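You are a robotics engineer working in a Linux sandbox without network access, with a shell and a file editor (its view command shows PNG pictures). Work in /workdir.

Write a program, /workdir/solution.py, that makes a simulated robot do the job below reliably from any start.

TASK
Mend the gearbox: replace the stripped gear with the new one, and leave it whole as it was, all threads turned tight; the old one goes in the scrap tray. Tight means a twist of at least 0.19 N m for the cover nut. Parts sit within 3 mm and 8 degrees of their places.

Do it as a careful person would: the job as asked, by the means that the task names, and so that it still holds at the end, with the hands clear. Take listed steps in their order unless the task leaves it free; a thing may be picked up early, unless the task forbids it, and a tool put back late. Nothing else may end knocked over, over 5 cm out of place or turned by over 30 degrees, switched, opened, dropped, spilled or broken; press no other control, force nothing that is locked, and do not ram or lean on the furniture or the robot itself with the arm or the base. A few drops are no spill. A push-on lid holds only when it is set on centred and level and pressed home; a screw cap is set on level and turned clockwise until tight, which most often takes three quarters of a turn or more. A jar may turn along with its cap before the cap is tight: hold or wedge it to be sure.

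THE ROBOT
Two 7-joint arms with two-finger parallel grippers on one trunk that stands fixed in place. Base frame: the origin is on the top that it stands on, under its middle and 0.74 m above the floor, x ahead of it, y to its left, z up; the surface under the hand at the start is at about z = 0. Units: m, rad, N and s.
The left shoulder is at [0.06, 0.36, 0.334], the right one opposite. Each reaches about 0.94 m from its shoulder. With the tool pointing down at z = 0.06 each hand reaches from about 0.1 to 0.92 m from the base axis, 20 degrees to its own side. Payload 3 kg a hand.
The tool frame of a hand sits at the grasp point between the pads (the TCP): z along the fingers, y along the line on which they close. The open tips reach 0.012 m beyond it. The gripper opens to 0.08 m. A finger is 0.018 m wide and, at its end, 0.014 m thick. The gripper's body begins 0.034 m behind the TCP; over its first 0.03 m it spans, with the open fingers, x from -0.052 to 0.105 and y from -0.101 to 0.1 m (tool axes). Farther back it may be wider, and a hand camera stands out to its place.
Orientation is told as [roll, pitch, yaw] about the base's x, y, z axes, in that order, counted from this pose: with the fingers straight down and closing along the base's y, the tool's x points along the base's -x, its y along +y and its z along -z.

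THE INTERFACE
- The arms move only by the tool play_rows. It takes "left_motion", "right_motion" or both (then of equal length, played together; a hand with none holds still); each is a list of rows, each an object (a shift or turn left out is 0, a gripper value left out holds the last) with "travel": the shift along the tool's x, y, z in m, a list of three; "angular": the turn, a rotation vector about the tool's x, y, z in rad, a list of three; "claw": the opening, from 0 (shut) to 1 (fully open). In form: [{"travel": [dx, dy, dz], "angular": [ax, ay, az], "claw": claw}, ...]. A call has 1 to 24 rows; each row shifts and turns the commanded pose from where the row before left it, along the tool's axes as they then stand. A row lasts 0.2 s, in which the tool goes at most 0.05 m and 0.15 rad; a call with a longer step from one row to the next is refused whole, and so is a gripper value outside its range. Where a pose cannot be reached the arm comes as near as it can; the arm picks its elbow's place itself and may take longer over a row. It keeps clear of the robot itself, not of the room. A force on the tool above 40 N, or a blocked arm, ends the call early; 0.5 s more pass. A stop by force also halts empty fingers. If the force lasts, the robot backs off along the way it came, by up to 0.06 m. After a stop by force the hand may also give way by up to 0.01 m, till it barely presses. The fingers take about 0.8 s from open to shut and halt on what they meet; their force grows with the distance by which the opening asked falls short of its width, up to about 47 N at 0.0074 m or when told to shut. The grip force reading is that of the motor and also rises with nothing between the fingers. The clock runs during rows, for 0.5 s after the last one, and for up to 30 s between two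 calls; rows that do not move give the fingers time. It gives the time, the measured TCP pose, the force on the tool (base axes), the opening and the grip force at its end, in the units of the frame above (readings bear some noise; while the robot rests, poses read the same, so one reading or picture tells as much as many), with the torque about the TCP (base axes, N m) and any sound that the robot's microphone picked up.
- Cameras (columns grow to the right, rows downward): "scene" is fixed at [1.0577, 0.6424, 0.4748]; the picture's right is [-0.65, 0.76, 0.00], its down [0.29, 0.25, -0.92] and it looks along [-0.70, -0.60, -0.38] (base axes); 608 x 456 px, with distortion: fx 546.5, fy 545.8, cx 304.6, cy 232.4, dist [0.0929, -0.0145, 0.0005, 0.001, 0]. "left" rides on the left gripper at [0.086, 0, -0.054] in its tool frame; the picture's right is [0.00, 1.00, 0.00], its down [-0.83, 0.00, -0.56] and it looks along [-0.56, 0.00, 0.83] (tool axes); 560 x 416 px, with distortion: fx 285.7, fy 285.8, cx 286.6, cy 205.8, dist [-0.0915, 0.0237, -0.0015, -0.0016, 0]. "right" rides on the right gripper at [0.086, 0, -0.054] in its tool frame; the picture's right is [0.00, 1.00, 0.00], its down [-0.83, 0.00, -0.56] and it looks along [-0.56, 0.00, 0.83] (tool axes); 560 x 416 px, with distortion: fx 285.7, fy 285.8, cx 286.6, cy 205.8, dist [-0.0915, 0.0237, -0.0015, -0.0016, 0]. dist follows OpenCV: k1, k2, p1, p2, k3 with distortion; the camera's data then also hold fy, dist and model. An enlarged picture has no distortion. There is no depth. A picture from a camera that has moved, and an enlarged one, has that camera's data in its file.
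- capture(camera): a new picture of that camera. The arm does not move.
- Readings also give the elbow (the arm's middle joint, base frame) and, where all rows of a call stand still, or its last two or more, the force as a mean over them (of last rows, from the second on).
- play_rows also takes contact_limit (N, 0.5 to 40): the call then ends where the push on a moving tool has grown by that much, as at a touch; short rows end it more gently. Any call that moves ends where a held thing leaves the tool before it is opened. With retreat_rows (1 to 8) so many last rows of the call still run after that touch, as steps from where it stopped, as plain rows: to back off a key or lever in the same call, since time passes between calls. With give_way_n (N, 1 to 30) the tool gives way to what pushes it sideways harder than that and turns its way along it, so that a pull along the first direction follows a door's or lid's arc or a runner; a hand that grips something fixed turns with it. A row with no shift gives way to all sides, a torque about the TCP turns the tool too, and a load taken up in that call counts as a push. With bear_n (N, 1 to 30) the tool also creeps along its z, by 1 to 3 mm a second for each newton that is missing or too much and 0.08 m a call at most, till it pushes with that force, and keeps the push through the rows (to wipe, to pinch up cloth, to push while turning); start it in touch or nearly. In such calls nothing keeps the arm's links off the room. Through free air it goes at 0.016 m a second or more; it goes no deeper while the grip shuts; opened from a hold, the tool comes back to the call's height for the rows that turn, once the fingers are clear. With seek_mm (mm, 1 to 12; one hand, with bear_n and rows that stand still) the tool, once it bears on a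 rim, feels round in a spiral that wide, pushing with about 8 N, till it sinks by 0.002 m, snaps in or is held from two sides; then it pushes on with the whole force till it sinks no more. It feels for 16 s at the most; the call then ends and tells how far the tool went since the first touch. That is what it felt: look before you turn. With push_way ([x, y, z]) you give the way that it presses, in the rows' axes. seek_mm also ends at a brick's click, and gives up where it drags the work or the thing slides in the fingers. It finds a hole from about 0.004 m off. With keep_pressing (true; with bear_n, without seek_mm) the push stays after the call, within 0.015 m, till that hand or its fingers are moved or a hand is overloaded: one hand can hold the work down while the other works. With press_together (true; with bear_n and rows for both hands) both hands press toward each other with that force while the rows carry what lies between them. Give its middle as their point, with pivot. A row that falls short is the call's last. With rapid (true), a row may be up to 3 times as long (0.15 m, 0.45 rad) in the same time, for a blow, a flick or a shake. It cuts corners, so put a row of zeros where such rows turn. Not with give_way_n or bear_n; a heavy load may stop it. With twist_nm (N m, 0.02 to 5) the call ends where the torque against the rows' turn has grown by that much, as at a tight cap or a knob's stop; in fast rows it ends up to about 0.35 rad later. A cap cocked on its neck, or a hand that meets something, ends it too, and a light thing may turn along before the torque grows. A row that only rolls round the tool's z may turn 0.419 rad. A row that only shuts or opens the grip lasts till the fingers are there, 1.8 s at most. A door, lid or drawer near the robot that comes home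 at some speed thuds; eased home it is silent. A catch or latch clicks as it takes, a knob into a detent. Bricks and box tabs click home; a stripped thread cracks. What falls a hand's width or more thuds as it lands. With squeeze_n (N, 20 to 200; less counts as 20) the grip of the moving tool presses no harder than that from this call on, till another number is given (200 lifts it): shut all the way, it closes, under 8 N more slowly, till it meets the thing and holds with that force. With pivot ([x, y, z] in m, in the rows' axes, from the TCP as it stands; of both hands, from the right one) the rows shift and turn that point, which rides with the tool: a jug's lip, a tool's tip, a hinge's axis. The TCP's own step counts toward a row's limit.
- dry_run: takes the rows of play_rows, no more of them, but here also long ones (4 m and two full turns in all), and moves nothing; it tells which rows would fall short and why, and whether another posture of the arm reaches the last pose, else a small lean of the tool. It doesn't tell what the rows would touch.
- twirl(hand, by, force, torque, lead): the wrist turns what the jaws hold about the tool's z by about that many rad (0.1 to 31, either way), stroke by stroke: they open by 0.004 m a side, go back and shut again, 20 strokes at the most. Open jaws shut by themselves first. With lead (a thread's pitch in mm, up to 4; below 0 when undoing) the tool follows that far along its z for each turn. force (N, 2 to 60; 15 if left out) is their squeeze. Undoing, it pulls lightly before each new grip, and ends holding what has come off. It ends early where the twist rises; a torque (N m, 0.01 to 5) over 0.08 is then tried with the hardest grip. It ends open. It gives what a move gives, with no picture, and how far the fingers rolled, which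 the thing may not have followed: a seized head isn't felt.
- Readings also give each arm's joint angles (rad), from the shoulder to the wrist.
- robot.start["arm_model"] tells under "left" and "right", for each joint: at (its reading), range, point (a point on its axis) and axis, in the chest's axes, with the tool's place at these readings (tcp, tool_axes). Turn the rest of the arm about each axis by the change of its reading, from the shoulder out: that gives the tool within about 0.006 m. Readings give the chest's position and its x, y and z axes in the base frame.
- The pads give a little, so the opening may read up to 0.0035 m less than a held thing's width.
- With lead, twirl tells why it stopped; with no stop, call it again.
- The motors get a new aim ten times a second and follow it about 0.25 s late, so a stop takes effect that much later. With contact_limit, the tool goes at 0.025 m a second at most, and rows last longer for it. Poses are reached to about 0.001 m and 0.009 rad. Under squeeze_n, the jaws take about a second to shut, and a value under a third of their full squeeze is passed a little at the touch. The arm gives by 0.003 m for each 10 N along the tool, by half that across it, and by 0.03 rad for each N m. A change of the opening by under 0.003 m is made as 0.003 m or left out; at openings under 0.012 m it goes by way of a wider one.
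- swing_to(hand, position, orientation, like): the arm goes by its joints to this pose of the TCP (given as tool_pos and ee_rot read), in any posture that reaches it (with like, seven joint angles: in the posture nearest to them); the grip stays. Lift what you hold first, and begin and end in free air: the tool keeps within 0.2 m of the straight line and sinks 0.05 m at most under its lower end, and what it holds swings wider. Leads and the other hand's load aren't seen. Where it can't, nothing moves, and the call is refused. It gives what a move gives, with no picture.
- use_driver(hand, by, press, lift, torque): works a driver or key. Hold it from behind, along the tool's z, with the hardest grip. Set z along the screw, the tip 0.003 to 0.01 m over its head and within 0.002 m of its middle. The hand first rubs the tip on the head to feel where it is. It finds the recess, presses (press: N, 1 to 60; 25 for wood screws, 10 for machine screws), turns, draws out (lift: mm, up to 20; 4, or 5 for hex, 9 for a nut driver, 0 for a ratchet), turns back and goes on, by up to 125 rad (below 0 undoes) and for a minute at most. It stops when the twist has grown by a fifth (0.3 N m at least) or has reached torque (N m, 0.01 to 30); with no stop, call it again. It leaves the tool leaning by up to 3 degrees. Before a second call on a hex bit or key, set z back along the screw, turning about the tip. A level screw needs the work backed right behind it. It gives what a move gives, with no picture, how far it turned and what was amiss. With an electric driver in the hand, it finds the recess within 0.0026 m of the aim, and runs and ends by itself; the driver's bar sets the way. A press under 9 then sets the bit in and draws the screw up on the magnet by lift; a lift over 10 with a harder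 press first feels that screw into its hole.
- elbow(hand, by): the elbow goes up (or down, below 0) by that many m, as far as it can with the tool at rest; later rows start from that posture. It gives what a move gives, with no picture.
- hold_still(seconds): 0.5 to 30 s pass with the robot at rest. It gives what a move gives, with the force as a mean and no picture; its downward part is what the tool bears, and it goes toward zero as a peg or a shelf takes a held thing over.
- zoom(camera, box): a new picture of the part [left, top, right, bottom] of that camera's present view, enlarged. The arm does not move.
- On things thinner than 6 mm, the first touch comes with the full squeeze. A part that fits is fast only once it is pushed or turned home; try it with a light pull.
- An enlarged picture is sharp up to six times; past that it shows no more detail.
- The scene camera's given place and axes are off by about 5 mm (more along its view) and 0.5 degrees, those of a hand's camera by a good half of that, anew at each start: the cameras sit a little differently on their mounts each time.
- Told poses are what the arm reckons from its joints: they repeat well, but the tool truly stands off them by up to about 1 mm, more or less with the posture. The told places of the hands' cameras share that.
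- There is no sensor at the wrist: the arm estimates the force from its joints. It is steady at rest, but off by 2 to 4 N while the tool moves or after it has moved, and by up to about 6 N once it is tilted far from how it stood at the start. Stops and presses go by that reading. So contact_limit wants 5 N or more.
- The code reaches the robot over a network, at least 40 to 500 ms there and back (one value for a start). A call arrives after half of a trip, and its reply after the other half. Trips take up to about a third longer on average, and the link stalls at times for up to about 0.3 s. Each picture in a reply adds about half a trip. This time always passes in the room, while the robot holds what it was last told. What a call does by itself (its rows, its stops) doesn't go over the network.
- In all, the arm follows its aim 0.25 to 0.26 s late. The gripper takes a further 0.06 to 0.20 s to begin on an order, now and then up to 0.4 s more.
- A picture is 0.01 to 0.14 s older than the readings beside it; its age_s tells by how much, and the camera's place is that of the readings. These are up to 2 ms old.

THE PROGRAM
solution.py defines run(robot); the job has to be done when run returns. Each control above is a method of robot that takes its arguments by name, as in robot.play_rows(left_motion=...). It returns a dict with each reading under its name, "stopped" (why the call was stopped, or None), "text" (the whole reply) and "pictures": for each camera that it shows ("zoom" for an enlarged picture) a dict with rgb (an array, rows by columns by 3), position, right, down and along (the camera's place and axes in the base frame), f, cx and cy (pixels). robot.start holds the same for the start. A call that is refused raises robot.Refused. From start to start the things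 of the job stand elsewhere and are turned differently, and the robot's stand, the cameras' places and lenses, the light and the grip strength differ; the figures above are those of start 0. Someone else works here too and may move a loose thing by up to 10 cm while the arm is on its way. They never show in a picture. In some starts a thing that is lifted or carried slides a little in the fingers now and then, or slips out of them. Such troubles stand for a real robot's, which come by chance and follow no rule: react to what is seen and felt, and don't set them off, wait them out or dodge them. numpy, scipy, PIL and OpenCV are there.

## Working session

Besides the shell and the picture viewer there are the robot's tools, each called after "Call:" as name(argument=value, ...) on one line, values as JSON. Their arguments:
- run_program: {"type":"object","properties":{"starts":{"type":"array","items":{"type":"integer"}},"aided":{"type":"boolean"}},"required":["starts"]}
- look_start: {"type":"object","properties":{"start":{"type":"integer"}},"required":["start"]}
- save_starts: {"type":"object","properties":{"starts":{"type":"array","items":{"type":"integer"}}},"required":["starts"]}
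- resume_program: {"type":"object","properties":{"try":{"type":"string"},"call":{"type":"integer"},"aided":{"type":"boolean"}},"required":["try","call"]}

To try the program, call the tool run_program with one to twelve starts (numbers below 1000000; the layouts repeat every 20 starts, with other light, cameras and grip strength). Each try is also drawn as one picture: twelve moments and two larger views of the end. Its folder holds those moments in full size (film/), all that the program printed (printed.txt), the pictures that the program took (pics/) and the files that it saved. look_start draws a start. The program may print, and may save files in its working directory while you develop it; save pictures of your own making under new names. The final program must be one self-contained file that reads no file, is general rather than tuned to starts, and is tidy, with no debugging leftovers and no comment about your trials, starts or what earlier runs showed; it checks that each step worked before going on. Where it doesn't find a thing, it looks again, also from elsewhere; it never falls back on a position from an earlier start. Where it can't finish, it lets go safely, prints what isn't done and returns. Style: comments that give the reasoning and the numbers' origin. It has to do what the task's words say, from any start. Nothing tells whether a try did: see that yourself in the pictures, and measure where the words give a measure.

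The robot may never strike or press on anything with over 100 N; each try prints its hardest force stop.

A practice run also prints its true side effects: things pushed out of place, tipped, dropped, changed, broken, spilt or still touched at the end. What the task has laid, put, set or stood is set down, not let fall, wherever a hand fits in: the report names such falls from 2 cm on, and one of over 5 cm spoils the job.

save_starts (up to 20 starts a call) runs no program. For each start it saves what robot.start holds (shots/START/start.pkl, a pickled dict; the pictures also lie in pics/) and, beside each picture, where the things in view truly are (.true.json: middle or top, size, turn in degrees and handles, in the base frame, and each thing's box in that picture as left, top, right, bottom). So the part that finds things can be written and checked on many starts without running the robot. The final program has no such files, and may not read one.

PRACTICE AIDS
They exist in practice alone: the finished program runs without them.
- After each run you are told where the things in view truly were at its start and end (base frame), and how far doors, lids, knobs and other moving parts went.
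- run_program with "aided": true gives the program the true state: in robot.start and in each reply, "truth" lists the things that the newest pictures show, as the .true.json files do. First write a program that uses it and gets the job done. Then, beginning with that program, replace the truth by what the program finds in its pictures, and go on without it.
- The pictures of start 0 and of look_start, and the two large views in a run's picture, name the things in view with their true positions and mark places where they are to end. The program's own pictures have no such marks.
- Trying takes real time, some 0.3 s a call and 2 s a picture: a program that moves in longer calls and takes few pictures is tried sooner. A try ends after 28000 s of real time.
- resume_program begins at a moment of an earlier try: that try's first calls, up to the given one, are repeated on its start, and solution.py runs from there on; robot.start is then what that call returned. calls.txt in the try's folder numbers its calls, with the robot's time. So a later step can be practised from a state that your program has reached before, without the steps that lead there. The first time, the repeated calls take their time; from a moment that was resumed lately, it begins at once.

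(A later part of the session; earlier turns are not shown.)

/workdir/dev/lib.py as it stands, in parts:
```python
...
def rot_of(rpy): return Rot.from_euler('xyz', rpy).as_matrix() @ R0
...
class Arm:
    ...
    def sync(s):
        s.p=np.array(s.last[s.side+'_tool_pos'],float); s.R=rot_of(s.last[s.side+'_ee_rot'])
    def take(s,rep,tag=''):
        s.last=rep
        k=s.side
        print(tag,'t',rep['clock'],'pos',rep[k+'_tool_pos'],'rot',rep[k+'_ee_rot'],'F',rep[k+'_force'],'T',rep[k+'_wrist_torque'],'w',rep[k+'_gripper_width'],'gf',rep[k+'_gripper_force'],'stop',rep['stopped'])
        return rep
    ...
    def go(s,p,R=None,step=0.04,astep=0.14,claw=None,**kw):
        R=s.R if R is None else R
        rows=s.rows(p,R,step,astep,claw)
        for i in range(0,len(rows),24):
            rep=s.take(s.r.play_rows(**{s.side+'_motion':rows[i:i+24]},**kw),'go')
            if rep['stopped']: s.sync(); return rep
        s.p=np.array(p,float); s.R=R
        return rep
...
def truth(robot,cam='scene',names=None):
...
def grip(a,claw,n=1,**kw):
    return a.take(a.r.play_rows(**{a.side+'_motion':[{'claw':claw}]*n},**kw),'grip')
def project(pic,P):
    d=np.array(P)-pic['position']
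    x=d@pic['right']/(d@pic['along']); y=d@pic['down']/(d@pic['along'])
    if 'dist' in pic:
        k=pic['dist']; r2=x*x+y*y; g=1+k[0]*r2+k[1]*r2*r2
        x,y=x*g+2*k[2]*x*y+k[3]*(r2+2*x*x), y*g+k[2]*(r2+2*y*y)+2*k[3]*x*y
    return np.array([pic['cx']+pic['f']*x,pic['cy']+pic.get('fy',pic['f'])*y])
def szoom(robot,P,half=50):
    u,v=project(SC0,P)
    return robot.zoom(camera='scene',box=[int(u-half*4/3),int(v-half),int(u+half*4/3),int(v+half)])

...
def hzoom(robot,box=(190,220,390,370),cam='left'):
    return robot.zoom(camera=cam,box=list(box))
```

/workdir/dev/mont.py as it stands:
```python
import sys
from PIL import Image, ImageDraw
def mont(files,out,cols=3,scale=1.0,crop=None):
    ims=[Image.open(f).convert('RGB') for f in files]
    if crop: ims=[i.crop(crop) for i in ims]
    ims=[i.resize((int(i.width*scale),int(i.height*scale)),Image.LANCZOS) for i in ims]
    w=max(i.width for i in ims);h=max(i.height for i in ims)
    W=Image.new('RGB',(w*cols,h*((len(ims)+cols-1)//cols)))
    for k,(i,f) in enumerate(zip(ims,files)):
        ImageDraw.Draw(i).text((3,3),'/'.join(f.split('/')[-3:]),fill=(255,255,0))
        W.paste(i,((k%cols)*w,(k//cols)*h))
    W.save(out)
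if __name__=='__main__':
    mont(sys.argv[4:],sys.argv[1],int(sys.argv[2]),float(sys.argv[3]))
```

```bash
cd /workdir; python3 - <<'E'
s=open('dev/lib.py').read()
s=s.replace("""print(tag,'t',rep['clock'],'pos',rep[k+'_tool_pos'],'rot',rep[k+'_ee_rot'],'F',rep[k+'_force'],'T',rep[k+'_wrist_torque'],'w',rep[k+'_gripper_width'],'gf',rep[k+'_gripper_force'],'stop',rep['stopped'])""",
"""print(tag,rep['clock'],*rep[k+'_tool_pos'],'|',*rep[k+'_ee_rot'],'| F',*rep[k+'_force'],'Tz',rep[k+'_wrist_torque'][2],'w',rep[k+'_gripper_width'],rep[k+'_gripper_force'],(rep['stopped'] or '')[:70],*[l for l in rep['text'].split('\\n') if not l.startswith(('clock','left','right','chest','stopped'))])""")
s+='''
def roll(a,d,claw=None,**kw):
    n=int(math.ceil(abs(d)/0.4))
    rows=[{'angular':[0,0,d/n]} for _ in range(n)]
    if claw is not None: rows=[{'claw':claw}]+rows
    r=a.take(a.r.play_rows(left_motion=rows,**kw),'roll')
    a.R=a.R@Rot.from_rotvec([0,0,d]).as_matrix()
    if r['stopped']: a.sync()
    return r
def yawR(y): return rot_of([0,0,y])
'''
open('dev/lib.py','w').write(s)
E
cat > dev/e5.py <<'E'
def nut_off(robot,a,xy,park):
    a.go([*xy,0.17],yawR(-1.5),claw=0.45)
    roll(a,2.0)
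    a.go([*xy,0.121],step=0.02)
    S=1.5*np.pi
    for i in range(12):
        grip(a,0,squeeze_n=35)
        roll(a,-S)
        if i>=6:
            p=a.p.copy()
            r=a.go(p+[0,0,0.003])
            if r['left_tool_pos'][2]-p[2]>0.0024: break
            a.go(p)
        grip(a,0.42)
        a.go(a.p+[0,0,0.00075])
        roll(a,S)
    a.go(a.p+[0,0,0.02],step=0.01)
    truth(robot,names=['cover nut'])
    hzoom(robot)
    dz=a.p[2]
    a.go([*park,0.16],yawR(0))
    a.go([*park,0.04])
    a.go([*park,0.025],step=0.002,contact_limit=5)
    grip(a,0.6)
    hzoom(robot)
    a.go([*park,0.08])
    robot.capture(camera='left')
    a.go([*park,0.17])
def run(robot):
    a=Arm(robot); b=Arm(robot,'right')
    b.go([0.45,-0.25,0.45])
    nut_off(robot,a,(0.516,0.1135),(0.40,0.12))
    nut_off(robot,a,(0.664,0.1135),(0.33,0.12))
    a.go([0.581,0.1135,0.17],yawR(0),claw=0.5)
    for i in range(3): a.take(robot.hold_still(seconds=0.5),'still')
    robot.capture(camera='left')
    a.go([0.581,0.1135,0.1155],step=0.02)
    robot.capture(camera='left')
    grip(a,0,squeeze_n=40)
    robot.capture(camera='left')
    a.go([0.581,0.1135,0.15],step=0.005)
    robot.capture(camera='left'); szoom(robot,[0.59,0.113,0.11],70)
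    truth(robot)
    a.go([0.36,0.0,0.15]); a.go([0.36,0.0,0.04])
    a.go([0.36,0.0,0.02],step=0.002,contact_limit=5)
    grip(a,0.5)
    a.go([0.36,0.0,0.1]); robot.capture(camera='left')
    a.go([0.40,0.0,0.17])
    a.go([0.60,0.1135,0.16],claw=1); robot.capture(camera='left'); szoom(robot,[0.59,0.113,0.09],60)
    truth(robot)
E
cat dev/lib.py dev/e5.py > solution.py
```

```text
(no output)
```

Call:
run_program(starts=[0], aided=true)

```text
start 0: the program ran to its end; ended at 218 s after 133 calls; force stops 0; side effects: none; picture: runs/007_start0/film.png
truly, at the start (base frame, m): new gear middle [0.621, 0.221, 0.017], turned -67.0 degrees; output gear middle [0.563, 0.113, 0.083], turned -180.0 degrees; gearbox cover middle [0.59, 0.113, 0.106], turned -180.0 degrees; cover nut middle [0.664, 0.113, 0.114], turned -180.0 degrees; cover nut middle [0.516, 0.113, 0.114], turned -180.0 degrees; stripped gear middle [0.599, 0.111, 0.078], turned -180.0 degrees; scrap tray top [0.16, 0.125, 0.015], turned -180.0 degrees; gearbox leaflet middle [0.459, -0.274, 0.133], turned 179.0 degrees; gearbox frame middle [0.59, 0.113, 0.062], turned -180.0 degrees; gearbox kit board middle [0.45, 0.03, 0.011], turned -180.0 degrees; duster middle [0.939, 0.107, 0.017], its own corners [[0.971, 0.078, 0.001], [0.849, 0.043, 0.004], [0.849, 0.072, 0.001], [0.983, 0.212, 0.002]], 33% lying open
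truly, at the end (base frame, m): new gear middle [0.621, 0.221, 0.017], turned -67.0 degrees; output gear middle [0.563, 0.114, 0.083], turned -180.0 degrees; gearbox cover middle [0.369, 0.0, 0.021], turned -180.0 degrees; cover nut middle [0.33, 0.12, 0.023], turned 115.0 degrees; cover nut middle [0.4, 0.12, 0.023], turned 113.0 degrees; stripped gear middle [0.6, 0.112, 0.078], turned -180.0 degrees; scrap tray top [0.16, 0.125, 0.015], turned -180.0 degrees; gearbox frame middle [0.59, 0.114, 0.062], turned -180.0 degrees; gearbox kit board middle [0.45, 0.03, 0.011], turned -180.0 degrees; duster middle [0.939, 0.107, 0.017], its own corners [[0.971, 0.078, 0.001], [0.849, 0.043, 0.004], [0.849, 0.072, 0.001], [0.983, 0.212, 0.002]], 33% lying open; gearbox leaflet middle [0.459, -0.274, 0.133], turned 179.0 degrees
-0.2 -1.1 Tz -0.06 w 0.0476 0.1 
go 195.0 0.3296 0.1207 0.1695 | 0.0 -0.002 0.007 | F 0.0 1.4 0.3 Tz -0.01 w 0.0476 0.0 
go 197.1 0.5814 0.1124 0.1692 | 0.0 0.007 -0.005 | F 0.2 0.5 -0.1 Tz 0.12 w 0.0398 0.0 
still 198.2 0.5817 0.1135 0.1695 | 0.0 0.003 -0.005 | F 0.1 -0.4 0.2 Tz 0.11 w 0.0398 0.0 
still 199.3 0.5816 0.1135 0.1695 | 0.0 0.003 -0.005 | F 0.1 -0.2 -0.1 Tz 0.09 w 0.0398 0.0 
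still 200.5 0.5816 0.1135 0.1695 | 0.0 0.003 -0.005 | F 0.3 -0.2 -0.1 Tz 0.09 w 0.0398 0.1 
go 201.9 0.5812 0.1126 0.1153 | 0.0 0.003 -0.005 | F 1.3 -0.2 0.7 Tz 0.09 w 0.0398 0.0 
grip 203.6 0.581 0.1136 0.1152 | 0.0 0.003 -0.003 | F 0.7 0.6 1.2 Tz 0.11 w 0.0219 37.5 
go 205.8 0.5814 0.1127 0.1493 | 0.0 0.005 -0.003 | F 1.3 1.4 -1.7 Tz 0.03 w 0.0219 37.8 
     new gear [0.621, 0.221, 0.017] -67.0 0 [0.0, 0.034] {}
     output gear [0.563, 0.114, 0.083] -180.0 0 [0.071, 0.095] {}
     gearbox cover [0.59, 0.113, 0.14] 180.0 0 [0.13, 0.149] {}
     cover nut [0.33, 0.12, 0.023] 115.0 0 [0.011, 0.035] {}
     cover nut [0.4, 0.12, 0.023] 113.0 0 [0.011, 0.035] {}
     stripped gear [0.6, 0.112, 0.078] -180.0 0 [0.061, 0.095] {}
     scrap tray [0.16, 0.125, 0.015] -180.0 None None {}
     gearbox frame [0.59, 0.114, 0.062] -180.0 0 [0.011, 0.112] {}
     scrap tray [0.16, 0.125, 0.025] -180.0 0 [0.011, 0.039] {}
go 208.4 0.3593 0.0006 0.1493 | 0.0 -0.001 -0.002 | F 1.5 0.2 0.2 Tz 0.05 w 0.0219 37.5 
go 209.7 0.3599 0.0007 0.0388 | 0.0 0.0 -0.002 | F -0.3 -0.9 -0.2 Tz 0.05 w 0.0219 37.4 
go 211.7 0.3598 0.0003 0.03 | 0.0 0.0 -0.002 | F 0.7 -0.7 1.6 Tz 0.18 w 0.0219 37.9 stopped in row 7 (left hand): the force on the tool changed by as much
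grip 212.8 0.3598 0.0003 0.03 | 0.0 0.0 -0.002 | F 0.1 -0.6 2.1 Tz 0.13 w 0.0398 0.1 
go 213.9 0.3599 0.0005 0.1001 | 0.0 0.0 -0.002 | F 0.3 -0.5 -0.9 Tz -0.1 w 0.0398 0.0 
go 215.4 0.4002 -0.0005 0.1704 | 0.0 0.0 -0.002 | F 0.7 -0.5 -1.4 Tz -0.11 w 0.0398 0.0 
go 217.2 0.6001 0.1138 0.1589 | 0.0 0.004 -0.004 | F 0.2 -0.7 0.1 Tz 0.07 w 0.0798 0.1 
     new gear [0.621, 0.221, 0.017] -67.0 0 [0.0, 0.034] {}
     output gear [0.563, 0.114, 0.083] -180.0 0 [0.071, 0.095] {}
     gearbox cover [0.369, 0.0, 0.021] -180.0 0 [0.011, 0.03] {}
     cover nut [0.33, 0.12, 0.023] 115.0 0 [0.011, 0.035] {}
     cover nut [0.4, 0.12, 0.023] 113.0 0 [0.011, 0.035] {}
     stripped gear [0.6, 0.112, 0.078] -180.0 0 [0.061, 0.095] {}
     scrap tray [0.16, 0.125, 0.015] -180.0 None None {}
     gearbox frame [0.59, 0.114, 0.062] -180.0 0 [0.011, 0.112] {}
```

```bash
cd /workdir; sed -n '1,12p;34,62p' runs/007_start0/printed.txt; P=runs/007_start0/pics; python3 dev/mont.py pics/b.png 4 0.8 $(ls $P/*zoom.png $P/*left.png | grep -v 000_ | tail -n +4)
```

```text
go 3.1 0.4505 -0.2487 0.4502 | 0.0 0.0 0.0 | F 1.1 -1.1 -2.1 Tz -0.05 w 0.08 0.0 
go 6.0 0.5159 0.1128 0.1704 | 0.002 0.002 -1.499 | F -0.2 -0.1 1.3 Tz 0.05 w 0.0359 0.1 
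roll 7.7 0.5161 0.1134 0.1702 | 0.0 0.0 2.775 | F -0.4 1.6 0.0 Tz -0.03 w 0.0359 0.0 
go 9.0 0.5158 0.1132 0.1215 | -0.001 -0.002 2.78 | F 1.3 0.4 1.4 Tz 0.01 w 0.0359 0.0 
grip 10.9 0.5158 0.1134 0.1216 | 0.0 0.0 2.78 | F 1.8 0.7 1.1 Tz -0.03 w 0.0248 28.0 
roll 13.9 0.5162 0.114 0.1225 | 0.0 -0.002 1.215 | F -0.1 -0.5 3.9 Tz 0.11 w 0.0246 28.2 
grip 15.2 0.5159 0.1137 0.1213 | 0.002 -0.002 1.213 | F 1.0 -1.3 1.1 Tz 0.16 w 0.0338 0.0 
go 16.0 0.516 0.1137 0.1227 | 0.002 -0.002 1.213 | F 0.9 -0.7 0.9 Tz 0.06 w 0.0338 0.1 
roll 19.0 0.5157 0.1132 0.1225 | -0.002 0.001 2.777 | F 0.9 -0.1 0.1 Tz 0.05 w 0.0338 0.1 
grip 20.8 0.5156 0.1136 0.1223 | -0.002 0.003 2.781 | F 1.2 -0.2 0.2 Tz 0.16 w 0.0248 28.3 
roll 23.8 0.5162 0.1139 0.123 | -0.002 0.002 1.218 | F -1.3 0.0 4.2 Tz 0.11 w 0.0248 28.4 
grip 25.3 0.5162 0.114 0.1219 | -0.002 0.002 1.209 | F 0.3 -0.5 1.1 Tz 0.17 w 0.0338 0.0 
roll 68.4 0.5161 0.1134 0.1266 | -0.001 0.005 2.779 | F 0.3 0.7 -0.3 Tz 0.08 w 0.0338 0.1 
grip 70.1 0.5161 0.1134 0.1266 | -0.002 0.003 2.784 | F 0.0 0.7 0.2 Tz 0.13 w 0.0248 28.1 
roll 73.3 0.5161 0.1136 0.1274 | -0.002 -0.002 1.22 | F -0.8 0.9 2.8 Tz 0.0 w 0.0248 28.2 
go 74.1 0.5161 0.1137 0.1274 | -0.002 -0.002 1.214 | F 1.4 -0.7 -5.4 Tz 0.02 w 0.0248 28.2 
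go 75.0 0.5161 0.1136 0.1274 | -0.002 -0.002 1.214 | F -0.7 0.9 1.7 Tz 0.05 w 0.0248 28.0 
grip 76.0 0.5163 0.1136 0.1264 | -0.002 -0.002 1.214 | F 0.6 0.3 0.5 Tz 0.11 w 0.0338 0.1 
go 76.8 0.5161 0.1132 0.1274 | -0.002 -0.002 1.213 | F 0.8 0.0 0.1 Tz 0.02 w 0.0338 0.1 
roll 79.9 0.5161 0.113 0.1275 | 0.0 0.002 2.777 | F 0.8 -0.4 1.3 Tz 0.12 w 0.0338 0.0 
grip 81.7 0.5163 0.1132 0.1275 | 0.0 0.002 2.781 | F 0.9 -0.7 1.2 Tz 0.12 w 0.0248 28.0 
roll 84.9 0.5162 0.1131 0.1282 | -0.002 0.0 1.217 | F -0.5 1.5 2.3 Tz 0.22 w 0.0248 28.5 
go 85.7 0.5162 0.1132 0.1302 | -0.002 0.0 1.211 | F -0.1 0.6 -0.5 Tz -0.02 w 0.0248 28.2 
go 86.8 0.516 0.1138 0.1496 | 0.0 0.0 1.21 | F 0.7 0.9 -0.6 Tz 0.04 w 0.0248 28.6 
     cover nut [0.664, 0.113, 0.114] -180.0 0 [0.102, 0.126] {}
     cover nut [0.516, 0.114, 0.142] -178.0 0 [0.13, 0.154] {}
go 89.6 0.3999 0.1197 0.1614 | 0.0 -0.003 0.002 | F 2.0 -0.3 0.1 Tz 0.04 w 0.0248 28.2 
go 90.9 0.3993 0.1194 0.041 | -0.002 0.0 -0.005 | F -0.8 -0.7 1.8 Tz 0.06 w 0.0248 28.2 
go 93.0 0.3992 0.1197 0.0311 | 0.0 0.0 -0.004 | F 0.9 0.1 1.4 Tz 0.03 w 0.0248 28.2 stopped in row 8 (left hand): the force on the tool changed by as much
grip 94.1 0.3992 0.1197 0.0311 | 0.0 0.0 -0.004 | F 1.0 0.0 1.3 Tz 0.03 w 0.0478 0.1 
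go 96.1 0.4012 0.1202 0.0799 | 0.0 0.0 -0.004 | F 0.5 0.8 0.5 Tz -0.04 w 0.0478 0.1 
go 97.7 0.4012 0.1201 0.1707 | 0.0 0.0 -0.004 | F 0.9 0.0 -0.7 Tz -0.07 w 0.0478 0.1 
go 101.2 0.6649 0.1145 0.1699 | 0.0 -0.004 -1.495 | F -0.3 -0.8 0.7 Tz 0.14 w 0.0359 0.1 
roll 102.8 0.6644 0.1142 0.1702 | -0.002 0.0 2.78 | F -0.4 0.3 0.6 Tz -0.05 w 0.0359 0.0 
go 104.1 0.6645 0.1139 0.1218 | -0.002 0.0 2.789 | F 0.0 0.8 1.5 Tz 0.1 w 0.0359 0.1 
grip 106.1 0.6641 0.1137 0.1218 | -0.002 0.0 2.787 | F 1.0 -1.8 1.4 Tz 0.01 w 0.0246 28.5 
roll 109.1 0.6644 0.1137 0.1224 | 0.0 0.0 1.222 | F -0.2 -1.4 0.9 Tz 0.04 w 0.0246 28.3 
grip 110.1 0.6644 0.1155 0.1214 | -0.002 0.002 1.215 | F 0.4 -0.3 -0.7 Tz -0.03 w 0.0338 0.2 
go 111.0 0.6643 0.1152 0.1214 | -0.002 0.002 1.215 | F 0.6 0.1 -0.8 Tz -0.02 w 0.0338 0.1 
roll 114.0 0.6646 0.1144 0.1221 | -0.005 -0.002 2.78 | F 0.2 -0.7 0.3 Tz 0.06 w 0.0338 0.2 
grip 115.7 0.6643 0.1134 0.1223 | -0.003 0.0 2.784 | F 1.3 -4.0 0.4 Tz 0.07 w 0.0248 27.5 
```

View /workdir/pics/b.png

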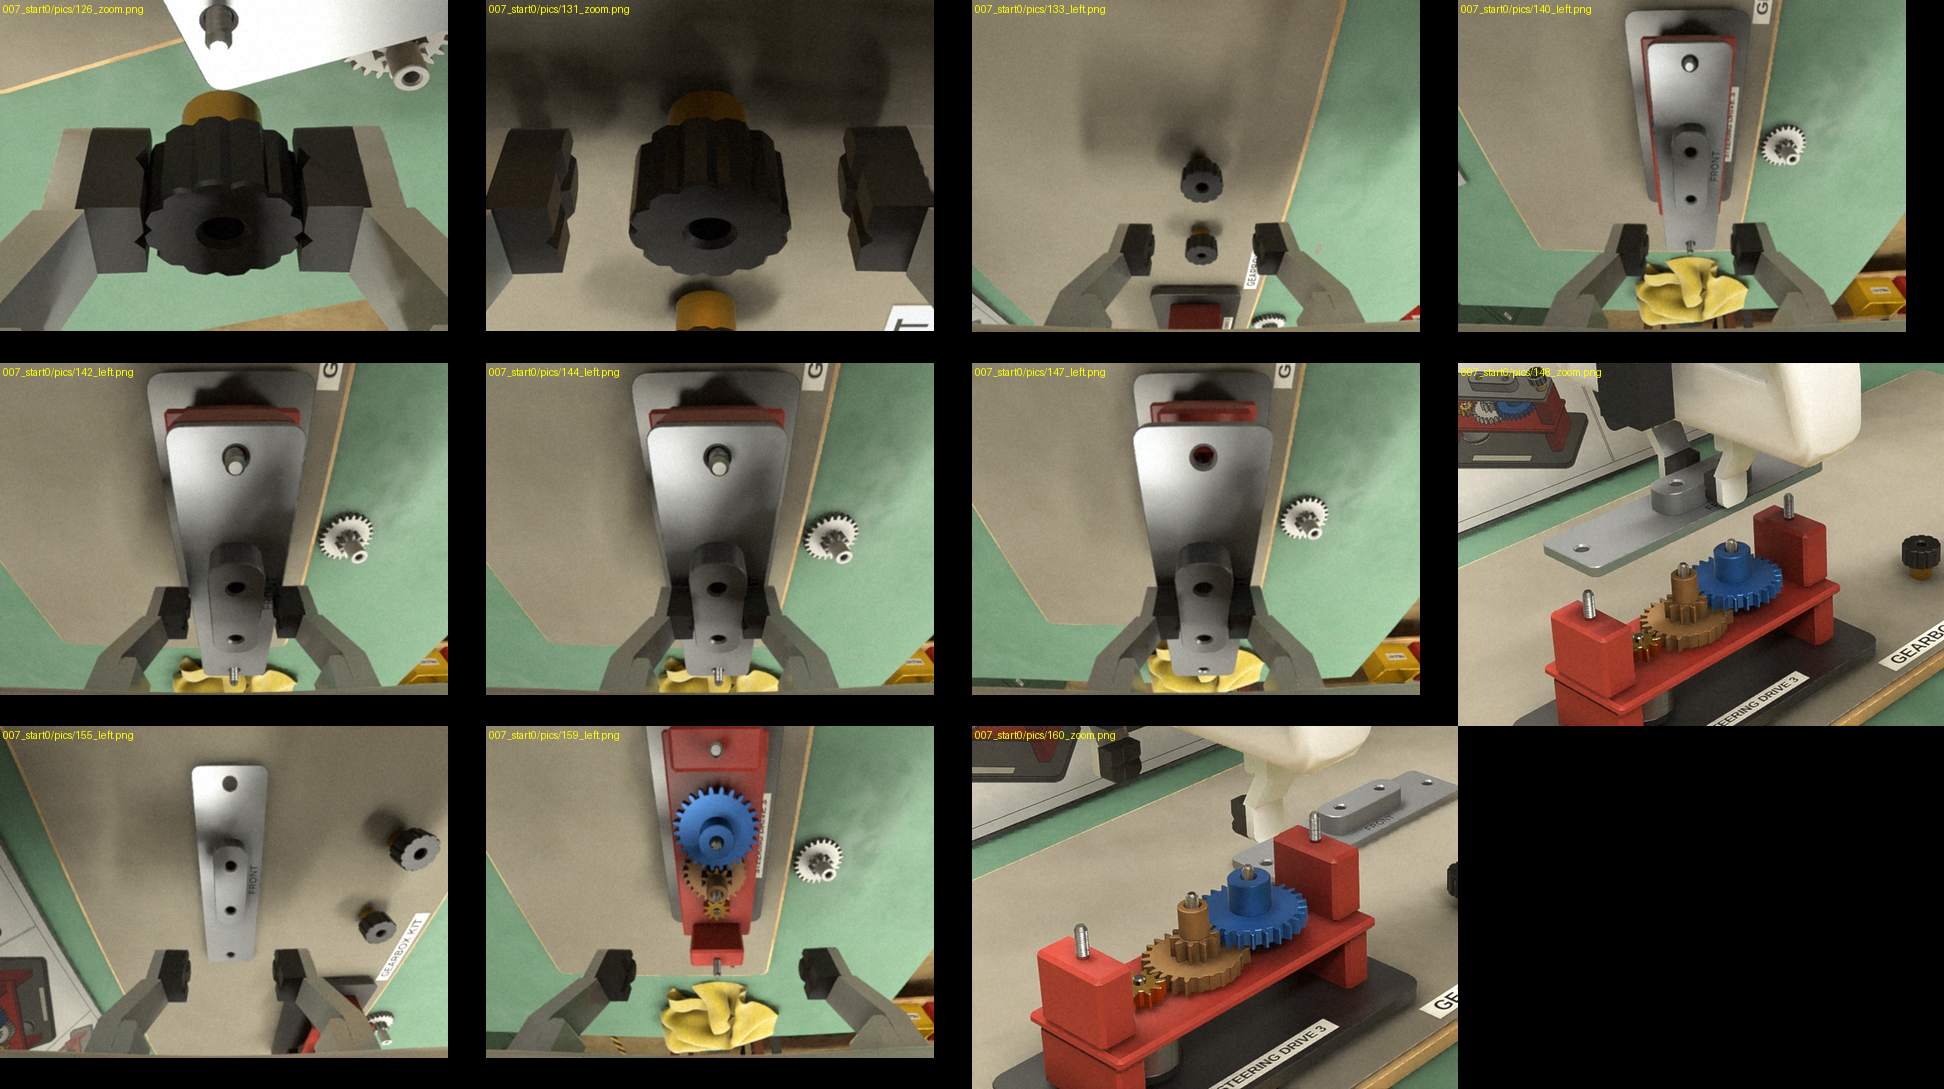

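```bash
cd /workdir; cat >> dev/lib.py <<'E'
MOUNT_P=np.array([0.086,0,-0.054]); MOUNT_R=np.array([[0,1,0],[-0.8267,0,-0.5627],[-0.5627,0,0.8267]])
def campic(a):
    p=np.array(a.last['left_tool_pos']);R=rot_of(a.last['left_ee_rot'])
    return {'position':p+R@MOUNT_P,'right':R@MOUNT_R[0],'down':R@MOUNT_R[1],'along':R@MOUNT_R[2],'f':285.7,'cx':286.6,'cy':205.8,'dist':[-0.0915, 0.0237, -0.0015, -0.0016, 0]}
def lookat(a,P,rad,tag=''):
    c=campic(a); u,v=project(c,P); h=max(35,285.7*rad/((np.array(P)-c['position'])@c['along']))
    box=[max(0,int(u-h*1.346)),max(0,int(v-h)),min(560,int(u+h*1.346)),min(416,int(v+h))]
    r=a.r.zoom(camera='left',box=box); print('zoom',tag,box)
    return r
def settle(a): return a.take(a.r.play_rows(left_motion=[{}]*2),'settle')
def fine(a,p,R=None,**kw):
    R=a.R if R is None else R
    a.go(p,R,**kw); settle(a); a.sync(); a.go(p,R); 
E
cat > dev/e6.py <<'E'
def run(robot):
    a=Arm(robot)
    G=[0.585,0.1137,0.085]
    for y,pos in ((0,[0.62,0.1137,0.17]),(-1.57,[0.585,0.10,0.17]),(-3.14,[0.56,0.1137,0.17]),(-1.57,[0.585,0.15,0.135])):
        a.go(pos,yawR(y)); settle(a); lookat(a,G,0.06,'open'); robot.capture(camera='left')
    a.go([0.563,0.1137,0.135],yawR(-1.57),claw=0.4)
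    a.go([0.563,0.1137,0.135],yawR(0))
    fine(a,[0.563,0.1137,0.12])
    a.go([0.563,0.1137,0.093],step=0.01); settle(a)
    lookat(a,[0.563,0.1137,0.083],0.032,'out before')
    grip(a,0,squeeze_n=35)
    a.go([0.563,0.1137,0.14],step=0.008); settle(a)
    lookat(a,a.p-[0,0,0.01],0.032,'out held'); truth(robot,names=['output gear','stripped gear'])
    a.go([0.40,0.20,0.14]); a.go([0.40,0.26,0.04]); a.go([0.40,0.26,0.015],step=0.002,contact_limit=5)
    grip(a,0.5); a.go([0.42,0.26,0.08]); settle(a); lookat(a,[0.40,0.26,0.012],0.035,'out parked')
    a.go([0.42,0.26,0.14])
    a.go([0.5995,0.1137,0.14],claw=0.35)
    fine(a,[0.5995,0.1137,0.12]); lookat(a,[0.5995,0.1137,0.075],0.04,'old')
    a.go([0.5995,0.1137,0.0935],step=0.01); settle(a)
    grip(a,0,squeeze_n=35)
    a.go([0.5995,0.1137,0.15],step=0.008); settle(a)
    lookat(a,a.p-[0,0,0.018],0.035,'old held'); truth(robot,names=['output gear','stripped gear'])
    a.go([0.3,0.125,0.15])
    for y in (0,-0.8,-1.57,-2.4,0.8):
        rows=a.rows([0.16,0.125,0.047],yawR(y),step=0.1,astep=0.5)
        print(y,robot.dry_run(left_motion=rows)['text'])
    a.go([0.16,0.125,0.12],yawR(-1.2)); robot.capture(camera='left'); print(a.last['left_joint angles'])
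    a.go([0.16,0.125,0.06]); a.go([0.16,0.125,0.04],step=0.002,contact_limit=5);print(a.last['left_joint angles'])
    grip(a,0.4); a.go([0.16,0.125,0.14]); robot.capture(camera='left'); robot.capture(camera='scene')
    a.go([0.35,0.15,0.17])
    for y,pos in ((0,[0.62,0.1137,0.15]),(-1.57,[0.585,0.10,0.15]),(-1.57,[0.585,0.15,0.135]),(-3.14,[0.58,0.1137,0.15])):
        a.go(pos,yawR(y),claw=1); settle(a); lookat(a,G,0.05,'empty'); robot.capture(camera='left')
    a.go([0.621,0.221,0.15],yawR(-1.57),claw=0.4)
    fine(a,[0.621,0.221,0.08]); lookat(a,[0.621,0.221,0.015],0.035,'new')
    a.go([0.621,0.221,0.0325],step=0.01); settle(a); lookat(a,[0.621,0.221,0.015],0.035,'new')
    grip(a,0,squeeze_n=35)
    a.go([0.621,0.221,0.15]); settle(a); lookat(a,a.p-[0,0,0.018],0.035,'new held')
    fine(a,[0.5995,0.1137,0.145]); robot.capture(camera='left')
    a.go([0.5995,0.1137,0.085],step=0.003,contact_limit=6); truth(robot,names=['new gear','gearbox frame']); lookat(a,[0.61,0.1137,0.07],0.04,'new on')
E
cat dev/lib.py dev/e6.py > solution.py
```

```text
(no output)
```

Call:
resume_program(try="007_start0", call=133, aided=true)

```text
start 0: the program ran to its end; ended at 330 s after 99 calls; force stops 0; side effects: gearbox new is still touched; picture: runs/008_start0/film.png
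truly, at the start (base frame, m): new gear middle [0.621, 0.221, 0.017], turned -67.0 degrees; output gear middle [0.563, 0.113, 0.083], turned -180.0 degrees; gearbox cover middle [0.59, 0.113, 0.106], turned -180.0 degrees; cover nut middle [0.664, 0.113, 0.114], turned -180.0 degrees; cover nut middle [0.516, 0.113, 0.114], turned -180.0 degrees; stripped gear middle [0.599, 0.111, 0.078], turned -180.0 degrees; scrap tray top [0.16, 0.125, 0.015], turned -180.0 degrees; gearbox leaflet middle [0.459, -0.274, 0.133], turned 179.0 degrees; gearbox frame middle [0.59, 0.113, 0.062], turned -180.0 degrees; gearbox kit board middle [0.45, 0.03, 0.011], turned -180.0 degrees; duster middle [0.939, 0.107, 0.017], its own corners [[0.971, 0.078, 0.001], [0.849, 0.043, 0.004], [0.849, 0.072, 0.001], [0.983, 0.212, 0.002]], 33% lying open
truly, at the end (base frame, m): new gear middle [0.6, 0.113, 0.086], turned -67.0 degrees; output gear middle [0.4, 0.259, 0.012], turned 180.0 degrees; gearbox cover middle [0.369, 0.0, 0.021], turned -180.0 degrees; cover nut middle [0.33, 0.12, 0.023], turned 115.0 degrees; cover nut middle [0.4, 0.12, 0.023], turned 113.0 degrees; stripped gear middle [0.167, 0.124, 0.032], turned 115.0 degrees; scrap tray top [0.16, 0.125, 0.015], turned -180.0 degrees; gearbox frame middle [0.59, 0.114, 0.062], turned -180.0 degrees; gearbox kit board middle [0.45, 0.03, 0.011], turned -180.0 degrees; duster middle [0.939, 0.107, 0.017], its own corners [[0.971, 0.078, 0.001], [0.849, 0.043, 0.004], [0.849, 0.072, 0.001], [0.983, 0.212, 0.002]], 33% lying open; gearbox leaflet middle [0.459, -0.274, 0.133], turned 179.0 degrees; scrap tray middle [0.16, 0.125, 0.025], turned -180.0 degrees
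 0.0 0.005 -1.134 | F 0.4 -0.3 0.1 Tz 0.01 w 0.0317 0.1 
go 290.6 0.3033 0.1419 0.1327 | -0.004 0.005 -1.135 | F -0.4 0.8 0.2 Tz 0.01 w 0.0317 0.0 
go 295.0 0.5742 0.1059 0.1125 | 0.002 0.004 -0.002 | F -0.3 0.7 0.0 Tz 0.01 w 0.08 0.1 
settle 296.0 0.5733 0.1053 0.1121 | 0.0 -0.002 -0.004 | F 0.0 0.4 0.2 Tz 0.07 w 0.08 0.1 
zoom empty [148, 170, 463, 404]
go 299.5 0.5384 0.092 0.1125 | 0.002 -0.002 -1.578 | F -0.1 -0.2 1.6 Tz 0.06 w 0.08 0.0 
settle 300.5 0.5385 0.092 0.1125 | 0.002 -0.002 -1.573 | F 0.0 -0.3 1.4 Tz 0.04 w 0.08 0.0 
zoom empty [226, 87, 560, 363]
go 302.0 0.5385 0.1423 0.0975 | 0.002 -0.002 -1.573 | F -0.2 -0.5 0.6 Tz 0.07 w 0.08 0.2 
settle 303.0 0.5383 0.1416 0.0975 | 0.002 -0.002 -1.573 | F -0.1 -0.1 0.6 Tz 0.11 w 0.08 0.0 
zoom empty [233, 216, 556, 416]
go 306.4 0.5331 0.1059 0.1116 | 0.005 -0.002 3.135 | F 0.6 1.6 -0.3 Tz -0.03 w 0.08 0.0 
settle 307.5 0.5331 0.106 0.1115 | 0.005 -0.002 3.14 | F 0.7 1.6 -0.4 Tz -0.04 w 0.08 0.1 
zoom empty [35, 0, 484, 315]
go 310.9 0.5745 0.2127 0.1115 | 0.0 -0.007 -1.569 | F 0.3 -0.3 -0.2 Tz 0.0 w 0.0324 0.1 
go 312.0 0.5738 0.2129 0.0414 | 0.0 -0.005 -1.575 | F -0.2 -0.5 1.2 Tz 0.09 w 0.0324 0.0 
settle 313.0 0.5737 0.2129 0.0414 | 0.0 -0.005 -1.575 | F 0.3 -0.4 0.9 Tz 0.06 w 0.0324 0.1 
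go 314.0 0.6212 0.2214 0.0805 | -0.004 0.002 -1.569 | F -0.3 0.6 0.7 Tz 0.0 w 0.0324 0.1 
zoom new [195, 146, 377, 281]
go 315.9 0.6212 0.2212 0.0327 | 0.0 0.003 -1.568 | F -0.2 0.9 1.9 Tz 0.1 w 0.0324 0.0 
settle 316.9 0.6211 0.2211 0.0325 | -0.002 0.003 -1.568 | F 0.1 0.9 1.8 Tz 0.2 w 0.0324 0.1 
zoom new [161, 194, 411, 380]
grip 319.3 0.6212 0.2211 0.0324 | -0.002 0.003 -1.568 | F 0.3 0.8 1.7 Tz 0.19 w 0.014 27.5 
go 320.5 0.6211 0.2208 0.1506 | 0.0 0.003 -1.568 | F 0.2 0.3 -0.2 Tz -0.1 w 0.014 27.2 
settle 321.5 0.6211 0.2206 0.1501 | -0.002 0.003 -1.568 | F 0.2 0.0 -0.1 Tz -0.11 w 0.014 27.7 
zoom new held [161, 192, 411, 378]
go 322.9 0.6003 0.1134 0.1446 | 0.0 0.005 -1.568 | F 0.8 -0.3 1.2 Tz 0.17 w 0.014 27.5 
settle 324.0 0.6002 0.1132 0.1445 | -0.002 0.003 -1.568 | F 0.8 -0.5 1.5 Tz 0.22 w 0.014 27.7 
go 324.8 0.5995 0.1139 0.1458 | 0.0 0.004 -1.569 | F 0.8 -0.3 0.8 Tz -0.06 w 0.014 26.9 
go 329.0 0.5999 0.113 0.1011 | -0.002 0.003 -1.567 | F -0.1 1.0 1.8 Tz 0.09 w 0.014 27.4 stopped in row 17 (left hand): the force on the tool changed by as muc
     new gear [0.6, 0.113, 0.086] -67.0 0 [0.069, 0.103] {}
     gearbox frame [0.59, 0.114, 0.062] -180.0 0 [0.011, 0.112] {}
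zoom new on [181, 163, 440, 356]
```

```bash
cd /workdir; sed -n '17,80p' runs/008_start0/printed.txt | cut -c1-330 | grep -v '^\(left\|right\|chest\|clock\)'; P=runs/008_start0/pics; python3 dev/mont.py pics/b.png 4 0.85 $(ls $P/*zoom.png | awk -F/ '$NF+0>160')
```

```text
go 240.8 0.5633 0.1134 0.1199 | 0.003 0.003 0.005 | F -0.1 -1.4 0.6 Tz 0.07 w 0.032 0.1 
go 242.0 0.5628 0.1134 0.0927 | 0.003 0.003 0.005 | F 0.1 0.1 0.0 Tz 0.1 w 0.032 0.0 
settle 243.1 0.5628 0.1133 0.0929 | 0.003 0.003 0.005 | F -0.1 0.4 0.0 Tz 0.12 w 0.032 0.0 
zoom out before [166, 213, 408, 394]
grip 245.3 0.5628 0.1134 0.0929 | 0.003 0.003 0.005 | F 0.1 0.0 0.0 Tz 0.19 w 0.0205 28.3 
go 247.1 0.5626 0.113 0.1392 | 0.003 0.003 0.005 | F 0.5 0.3 -2.0 Tz -0.02 w 0.0205 28.2 
settle 248.1 0.5626 0.1134 0.1395 | 0.003 0.003 0.005 | F 0.9 0.2 -1.5 Tz 0.06 w 0.0205 28.6 
zoom out held [165, 215, 408, 395]
     output gear [0.563, 0.113, 0.129] -180.0 0 [0.117, 0.142] {}
     stripped gear [0.6, 0.112, 0.078] -180.0 0 [0.061, 0.095] {}
go 250.4 0.3994 0.1997 0.1405 | 0.0 0.001 0.005 | F 0.8 0.2 -0.4 Tz 0.04 w 0.0205 28.2 
go 252.3 0.3992 0.2595 0.0401 | 0.0 0.001 0.004 | F 0.9 -0.5 0.3 Tz 0.12 w 0.0205 28.5 
go 255.2 0.3992 0.2592 0.0221 | 0.002 0.0 0.004 | F 1.0 -0.1 2.1 Tz 0.3 w 0.0205 28.2 stopped in row 11 (left hand): the force on the tool changed by as muc
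grip 256.2 0.3992 0.2592 0.0221 | 0.002 0.0 0.002 | F 1.2 -0.1 1.8 Tz 0.26 w 0.0405 0.0 
go 257.4 0.4205 0.2602 0.0798 | 0.0 0.002 0.003 | F -0.1 0.2 0.8 Tz 0.07 w 0.0405 0.1 
settle 258.4 0.4206 0.2603 0.0796 | 0.002 0.0 0.003 | F -0.3 -0.2 0.9 Tz 0.08 w 0.0405 0.0 
zoom out parked [187, 103, 383, 248]
go 260.4 0.4197 0.2605 0.14 | 0.005 0.002 0.007 | F 1.0 -1.1 -0.6 Tz 0.13 w 0.0405 0.0 
go 263.3 0.5999 0.1146 0.1397 | 0.004 0.001 0.005 | F -0.3 0.3 1.1 Tz -0.1 w 0.0283 0.0 
go 264.8 0.5993 0.1143 0.1187 | 0.004 0.001 0.005 | F 2.0 1.5 1.4 Tz 0.03 w 0.0283 0.1 
settle 265.9 0.5994 0.1143 0.1188 | 0.004 0.001 0.005 | F 2.1 1.7 1.3 Tz 0.07 w 0.0283 0.0 
go 266.7 0.5997 0.1136 0.1207 | 0.004 0.001 0.005 | F 1.8 1.1 0.5 Tz 0.01 w 0.0283 0.0 
zoom old [168, 150, 404, 325]
go 268.1 0.5998 0.1135 0.0945 | 0.004 0.001 0.005 | F 0.5 0.0 1.9 Tz 0.08 w 0.0283 0.0 
settle 269.2 0.5997 0.1135 0.0944 | 0.004 0.001 0.005 | F 0.8 -0.2 1.6 Tz 0.07 w 0.0283 0.1 
grip 271.1 0.5997 0.1136 0.0943 | 0.004 0.001 0.005 | F 0.6 -0.2 1.8 Tz 0.12 w 0.0138 28.0 
go 273.4 0.5999 0.1132 0.151 | 0.004 0.001 0.005 | F 0.5 -0.1 -0.6 Tz 0.0 w 0.0138 27.7 
settle 274.4 0.5999 0.1132 0.1508 | 0.004 0.001 0.005 | F 0.5 -0.2 -0.6 Tz 0.02 w 0.0138 28.1 
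zoom old held [163, 191, 411, 376]
     output gear [0.4, 0.259, 0.012] 180.0 0 [0.0, 0.025] {}
     stripped gear [0.6, 0.111, 0.135] -180.0 0 [0.118, 0.152] {}
go 277.4 0.3002 0.1255 0.1517 | 0.002 0.002 0.007 | F 2.4 -1.2 0.7 Tz 0.02 w 0.0138 28.4 
0 every row is in reach
-0.8 every row is in reach
-1.57 every row is in reach
-2.4 every row is in reach
0.8 every row is in reach
go 282.5 0.1697 0.1252 0.123 | 0.0 0.003 -1.133 | F -0.3 -0.1 -0.2 Tz -0.1 w 0.0138 28.4 
[0.15, -1.531, 1.578, 3.03, 1.571, 1.532, -0.873]
go 283.8 0.1689 0.1249 0.0631 | 0.0 0.003 -1.134 | F -0.3 -0.2 0.8 Tz 0.11 w 0.0138 28.1 
go 286.3 0.1692 0.125 0.0484 | 0.0 0.005 -1.133 | F 1.0 0.0 1.2 Tz 0.3 w 0.0138 27.9 stopped in row 9 (left hand): the force on the tool changed by as much
[0.056, -1.388, 1.888, 2.978, 1.852, 1.342, -0.916]
grip 287.5 0.1692 0.125 0.0483 | 0.0 0.005 -1.134 | F 1.2 0.1 0.7 Tz 0.3 w 0.0317 0.0 
go 288.8 0.1628 0.1236 0.1099 | 0.0 0.005 -1.134 | F 0.4 -0.3 0.1 Tz 0.01 w 0.0317 0.1 
go 290.6 0.3033 0.1419 0.1327 | -0.004 0.005 -1.135 | F -0.4 0.8 0.2 Tz 0.01 w 0.0317 0.0 
go 295.0 0.5742 0.1059 0.1125 | 0.002 0.004 -0.002 | F -0.3 0.7 0.0 Tz 0.01 w 0.08 0.1 
settle 296.0 0.5733 0.1053 0.1121 | 0.0 -0.002 -0.004 | F 0.0 0.4 0.2 Tz 0.07 w 0.08 0.1 
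zoom empty [148, 170, 463, 404]
go 299.5 0.5384 0.092 0.1125 | 0.002 -0.002 -1.578 | F -0.1 -0.2 1.6 Tz 0.06 w 0.08 0.0 
settle 300.5 0.5385 0.092 0.1125 | 0.002 -0.002 -1.573 | F 0.0 -0.3 1.4 Tz 0.04 w 0.08 0.0 
zoom empty [226, 87, 560, 363]
go 302.0 0.5385 0.1423 0.0975 | 0.002 -0.002 -1.573 | F -0.2 -0.5 0.6 Tz 0.07 w 0.08 0.2 
settle 303.0 0.5383 0.1416 0.0975 | 0.002 -0.002 -1.573 | F -0.1 -0.1 0.6 Tz 0.11 w 0.08 0.0 
zoom empty [233, 216, 556, 416]
go 306.4 0.5331 0.1059 0.1116 | 0.005 -0.002 3.135 | F 0.6 1.6 -0.3 Tz -0.03 w 0.08 0.0 
settle 307.5 0.5331 0.106 0.1115 | 0.005 -0.002 3.14 | F 0.7 1.6 -0.4 Tz -0.04 w 0.08 0.1 
zoom empty [35, 0, 484, 315]
go 310.9 0.5745 0.2127 0.1115 | 0.0 -0.007 -1.569 | F 0.3 -0.3 -0.2 Tz 0.0 w 0.0324 0.1 
go 312.0 0.5738 0.2129 0.0414 | 0.0 -0.005 -1.575 | F -0.2 -0.5 1.2 Tz 0.09 w 0.0324 0.0 
settle 313.0 0.5737 0.2129 0.0414 | 0.0 -0.005 -1.575 | F 0.3 -0.4 0.9 Tz 0.06 w 0.0324 0.1 
go 314.0 0.6212 0.2214 0.0805 | -0.004 0.002 -1.569 | F -0.3 0.6 0.7 Tz 0.0 w 0.0324 0.1 
zoom new [195, 146, 377, 281]
go 315.9 0.6212 0.2212 0.0327 | 0.0 0.003 -1.568 | F -0.2 0.9 1.9 Tz 0.1 w 0.0324 0.0 
settle 316.9 0.6211 0.2211 0.0325 | -0.002 0.003 -1.568 | F 0.1 0.9 1.8 Tz 0.2 w 0.0324 0.1 
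```

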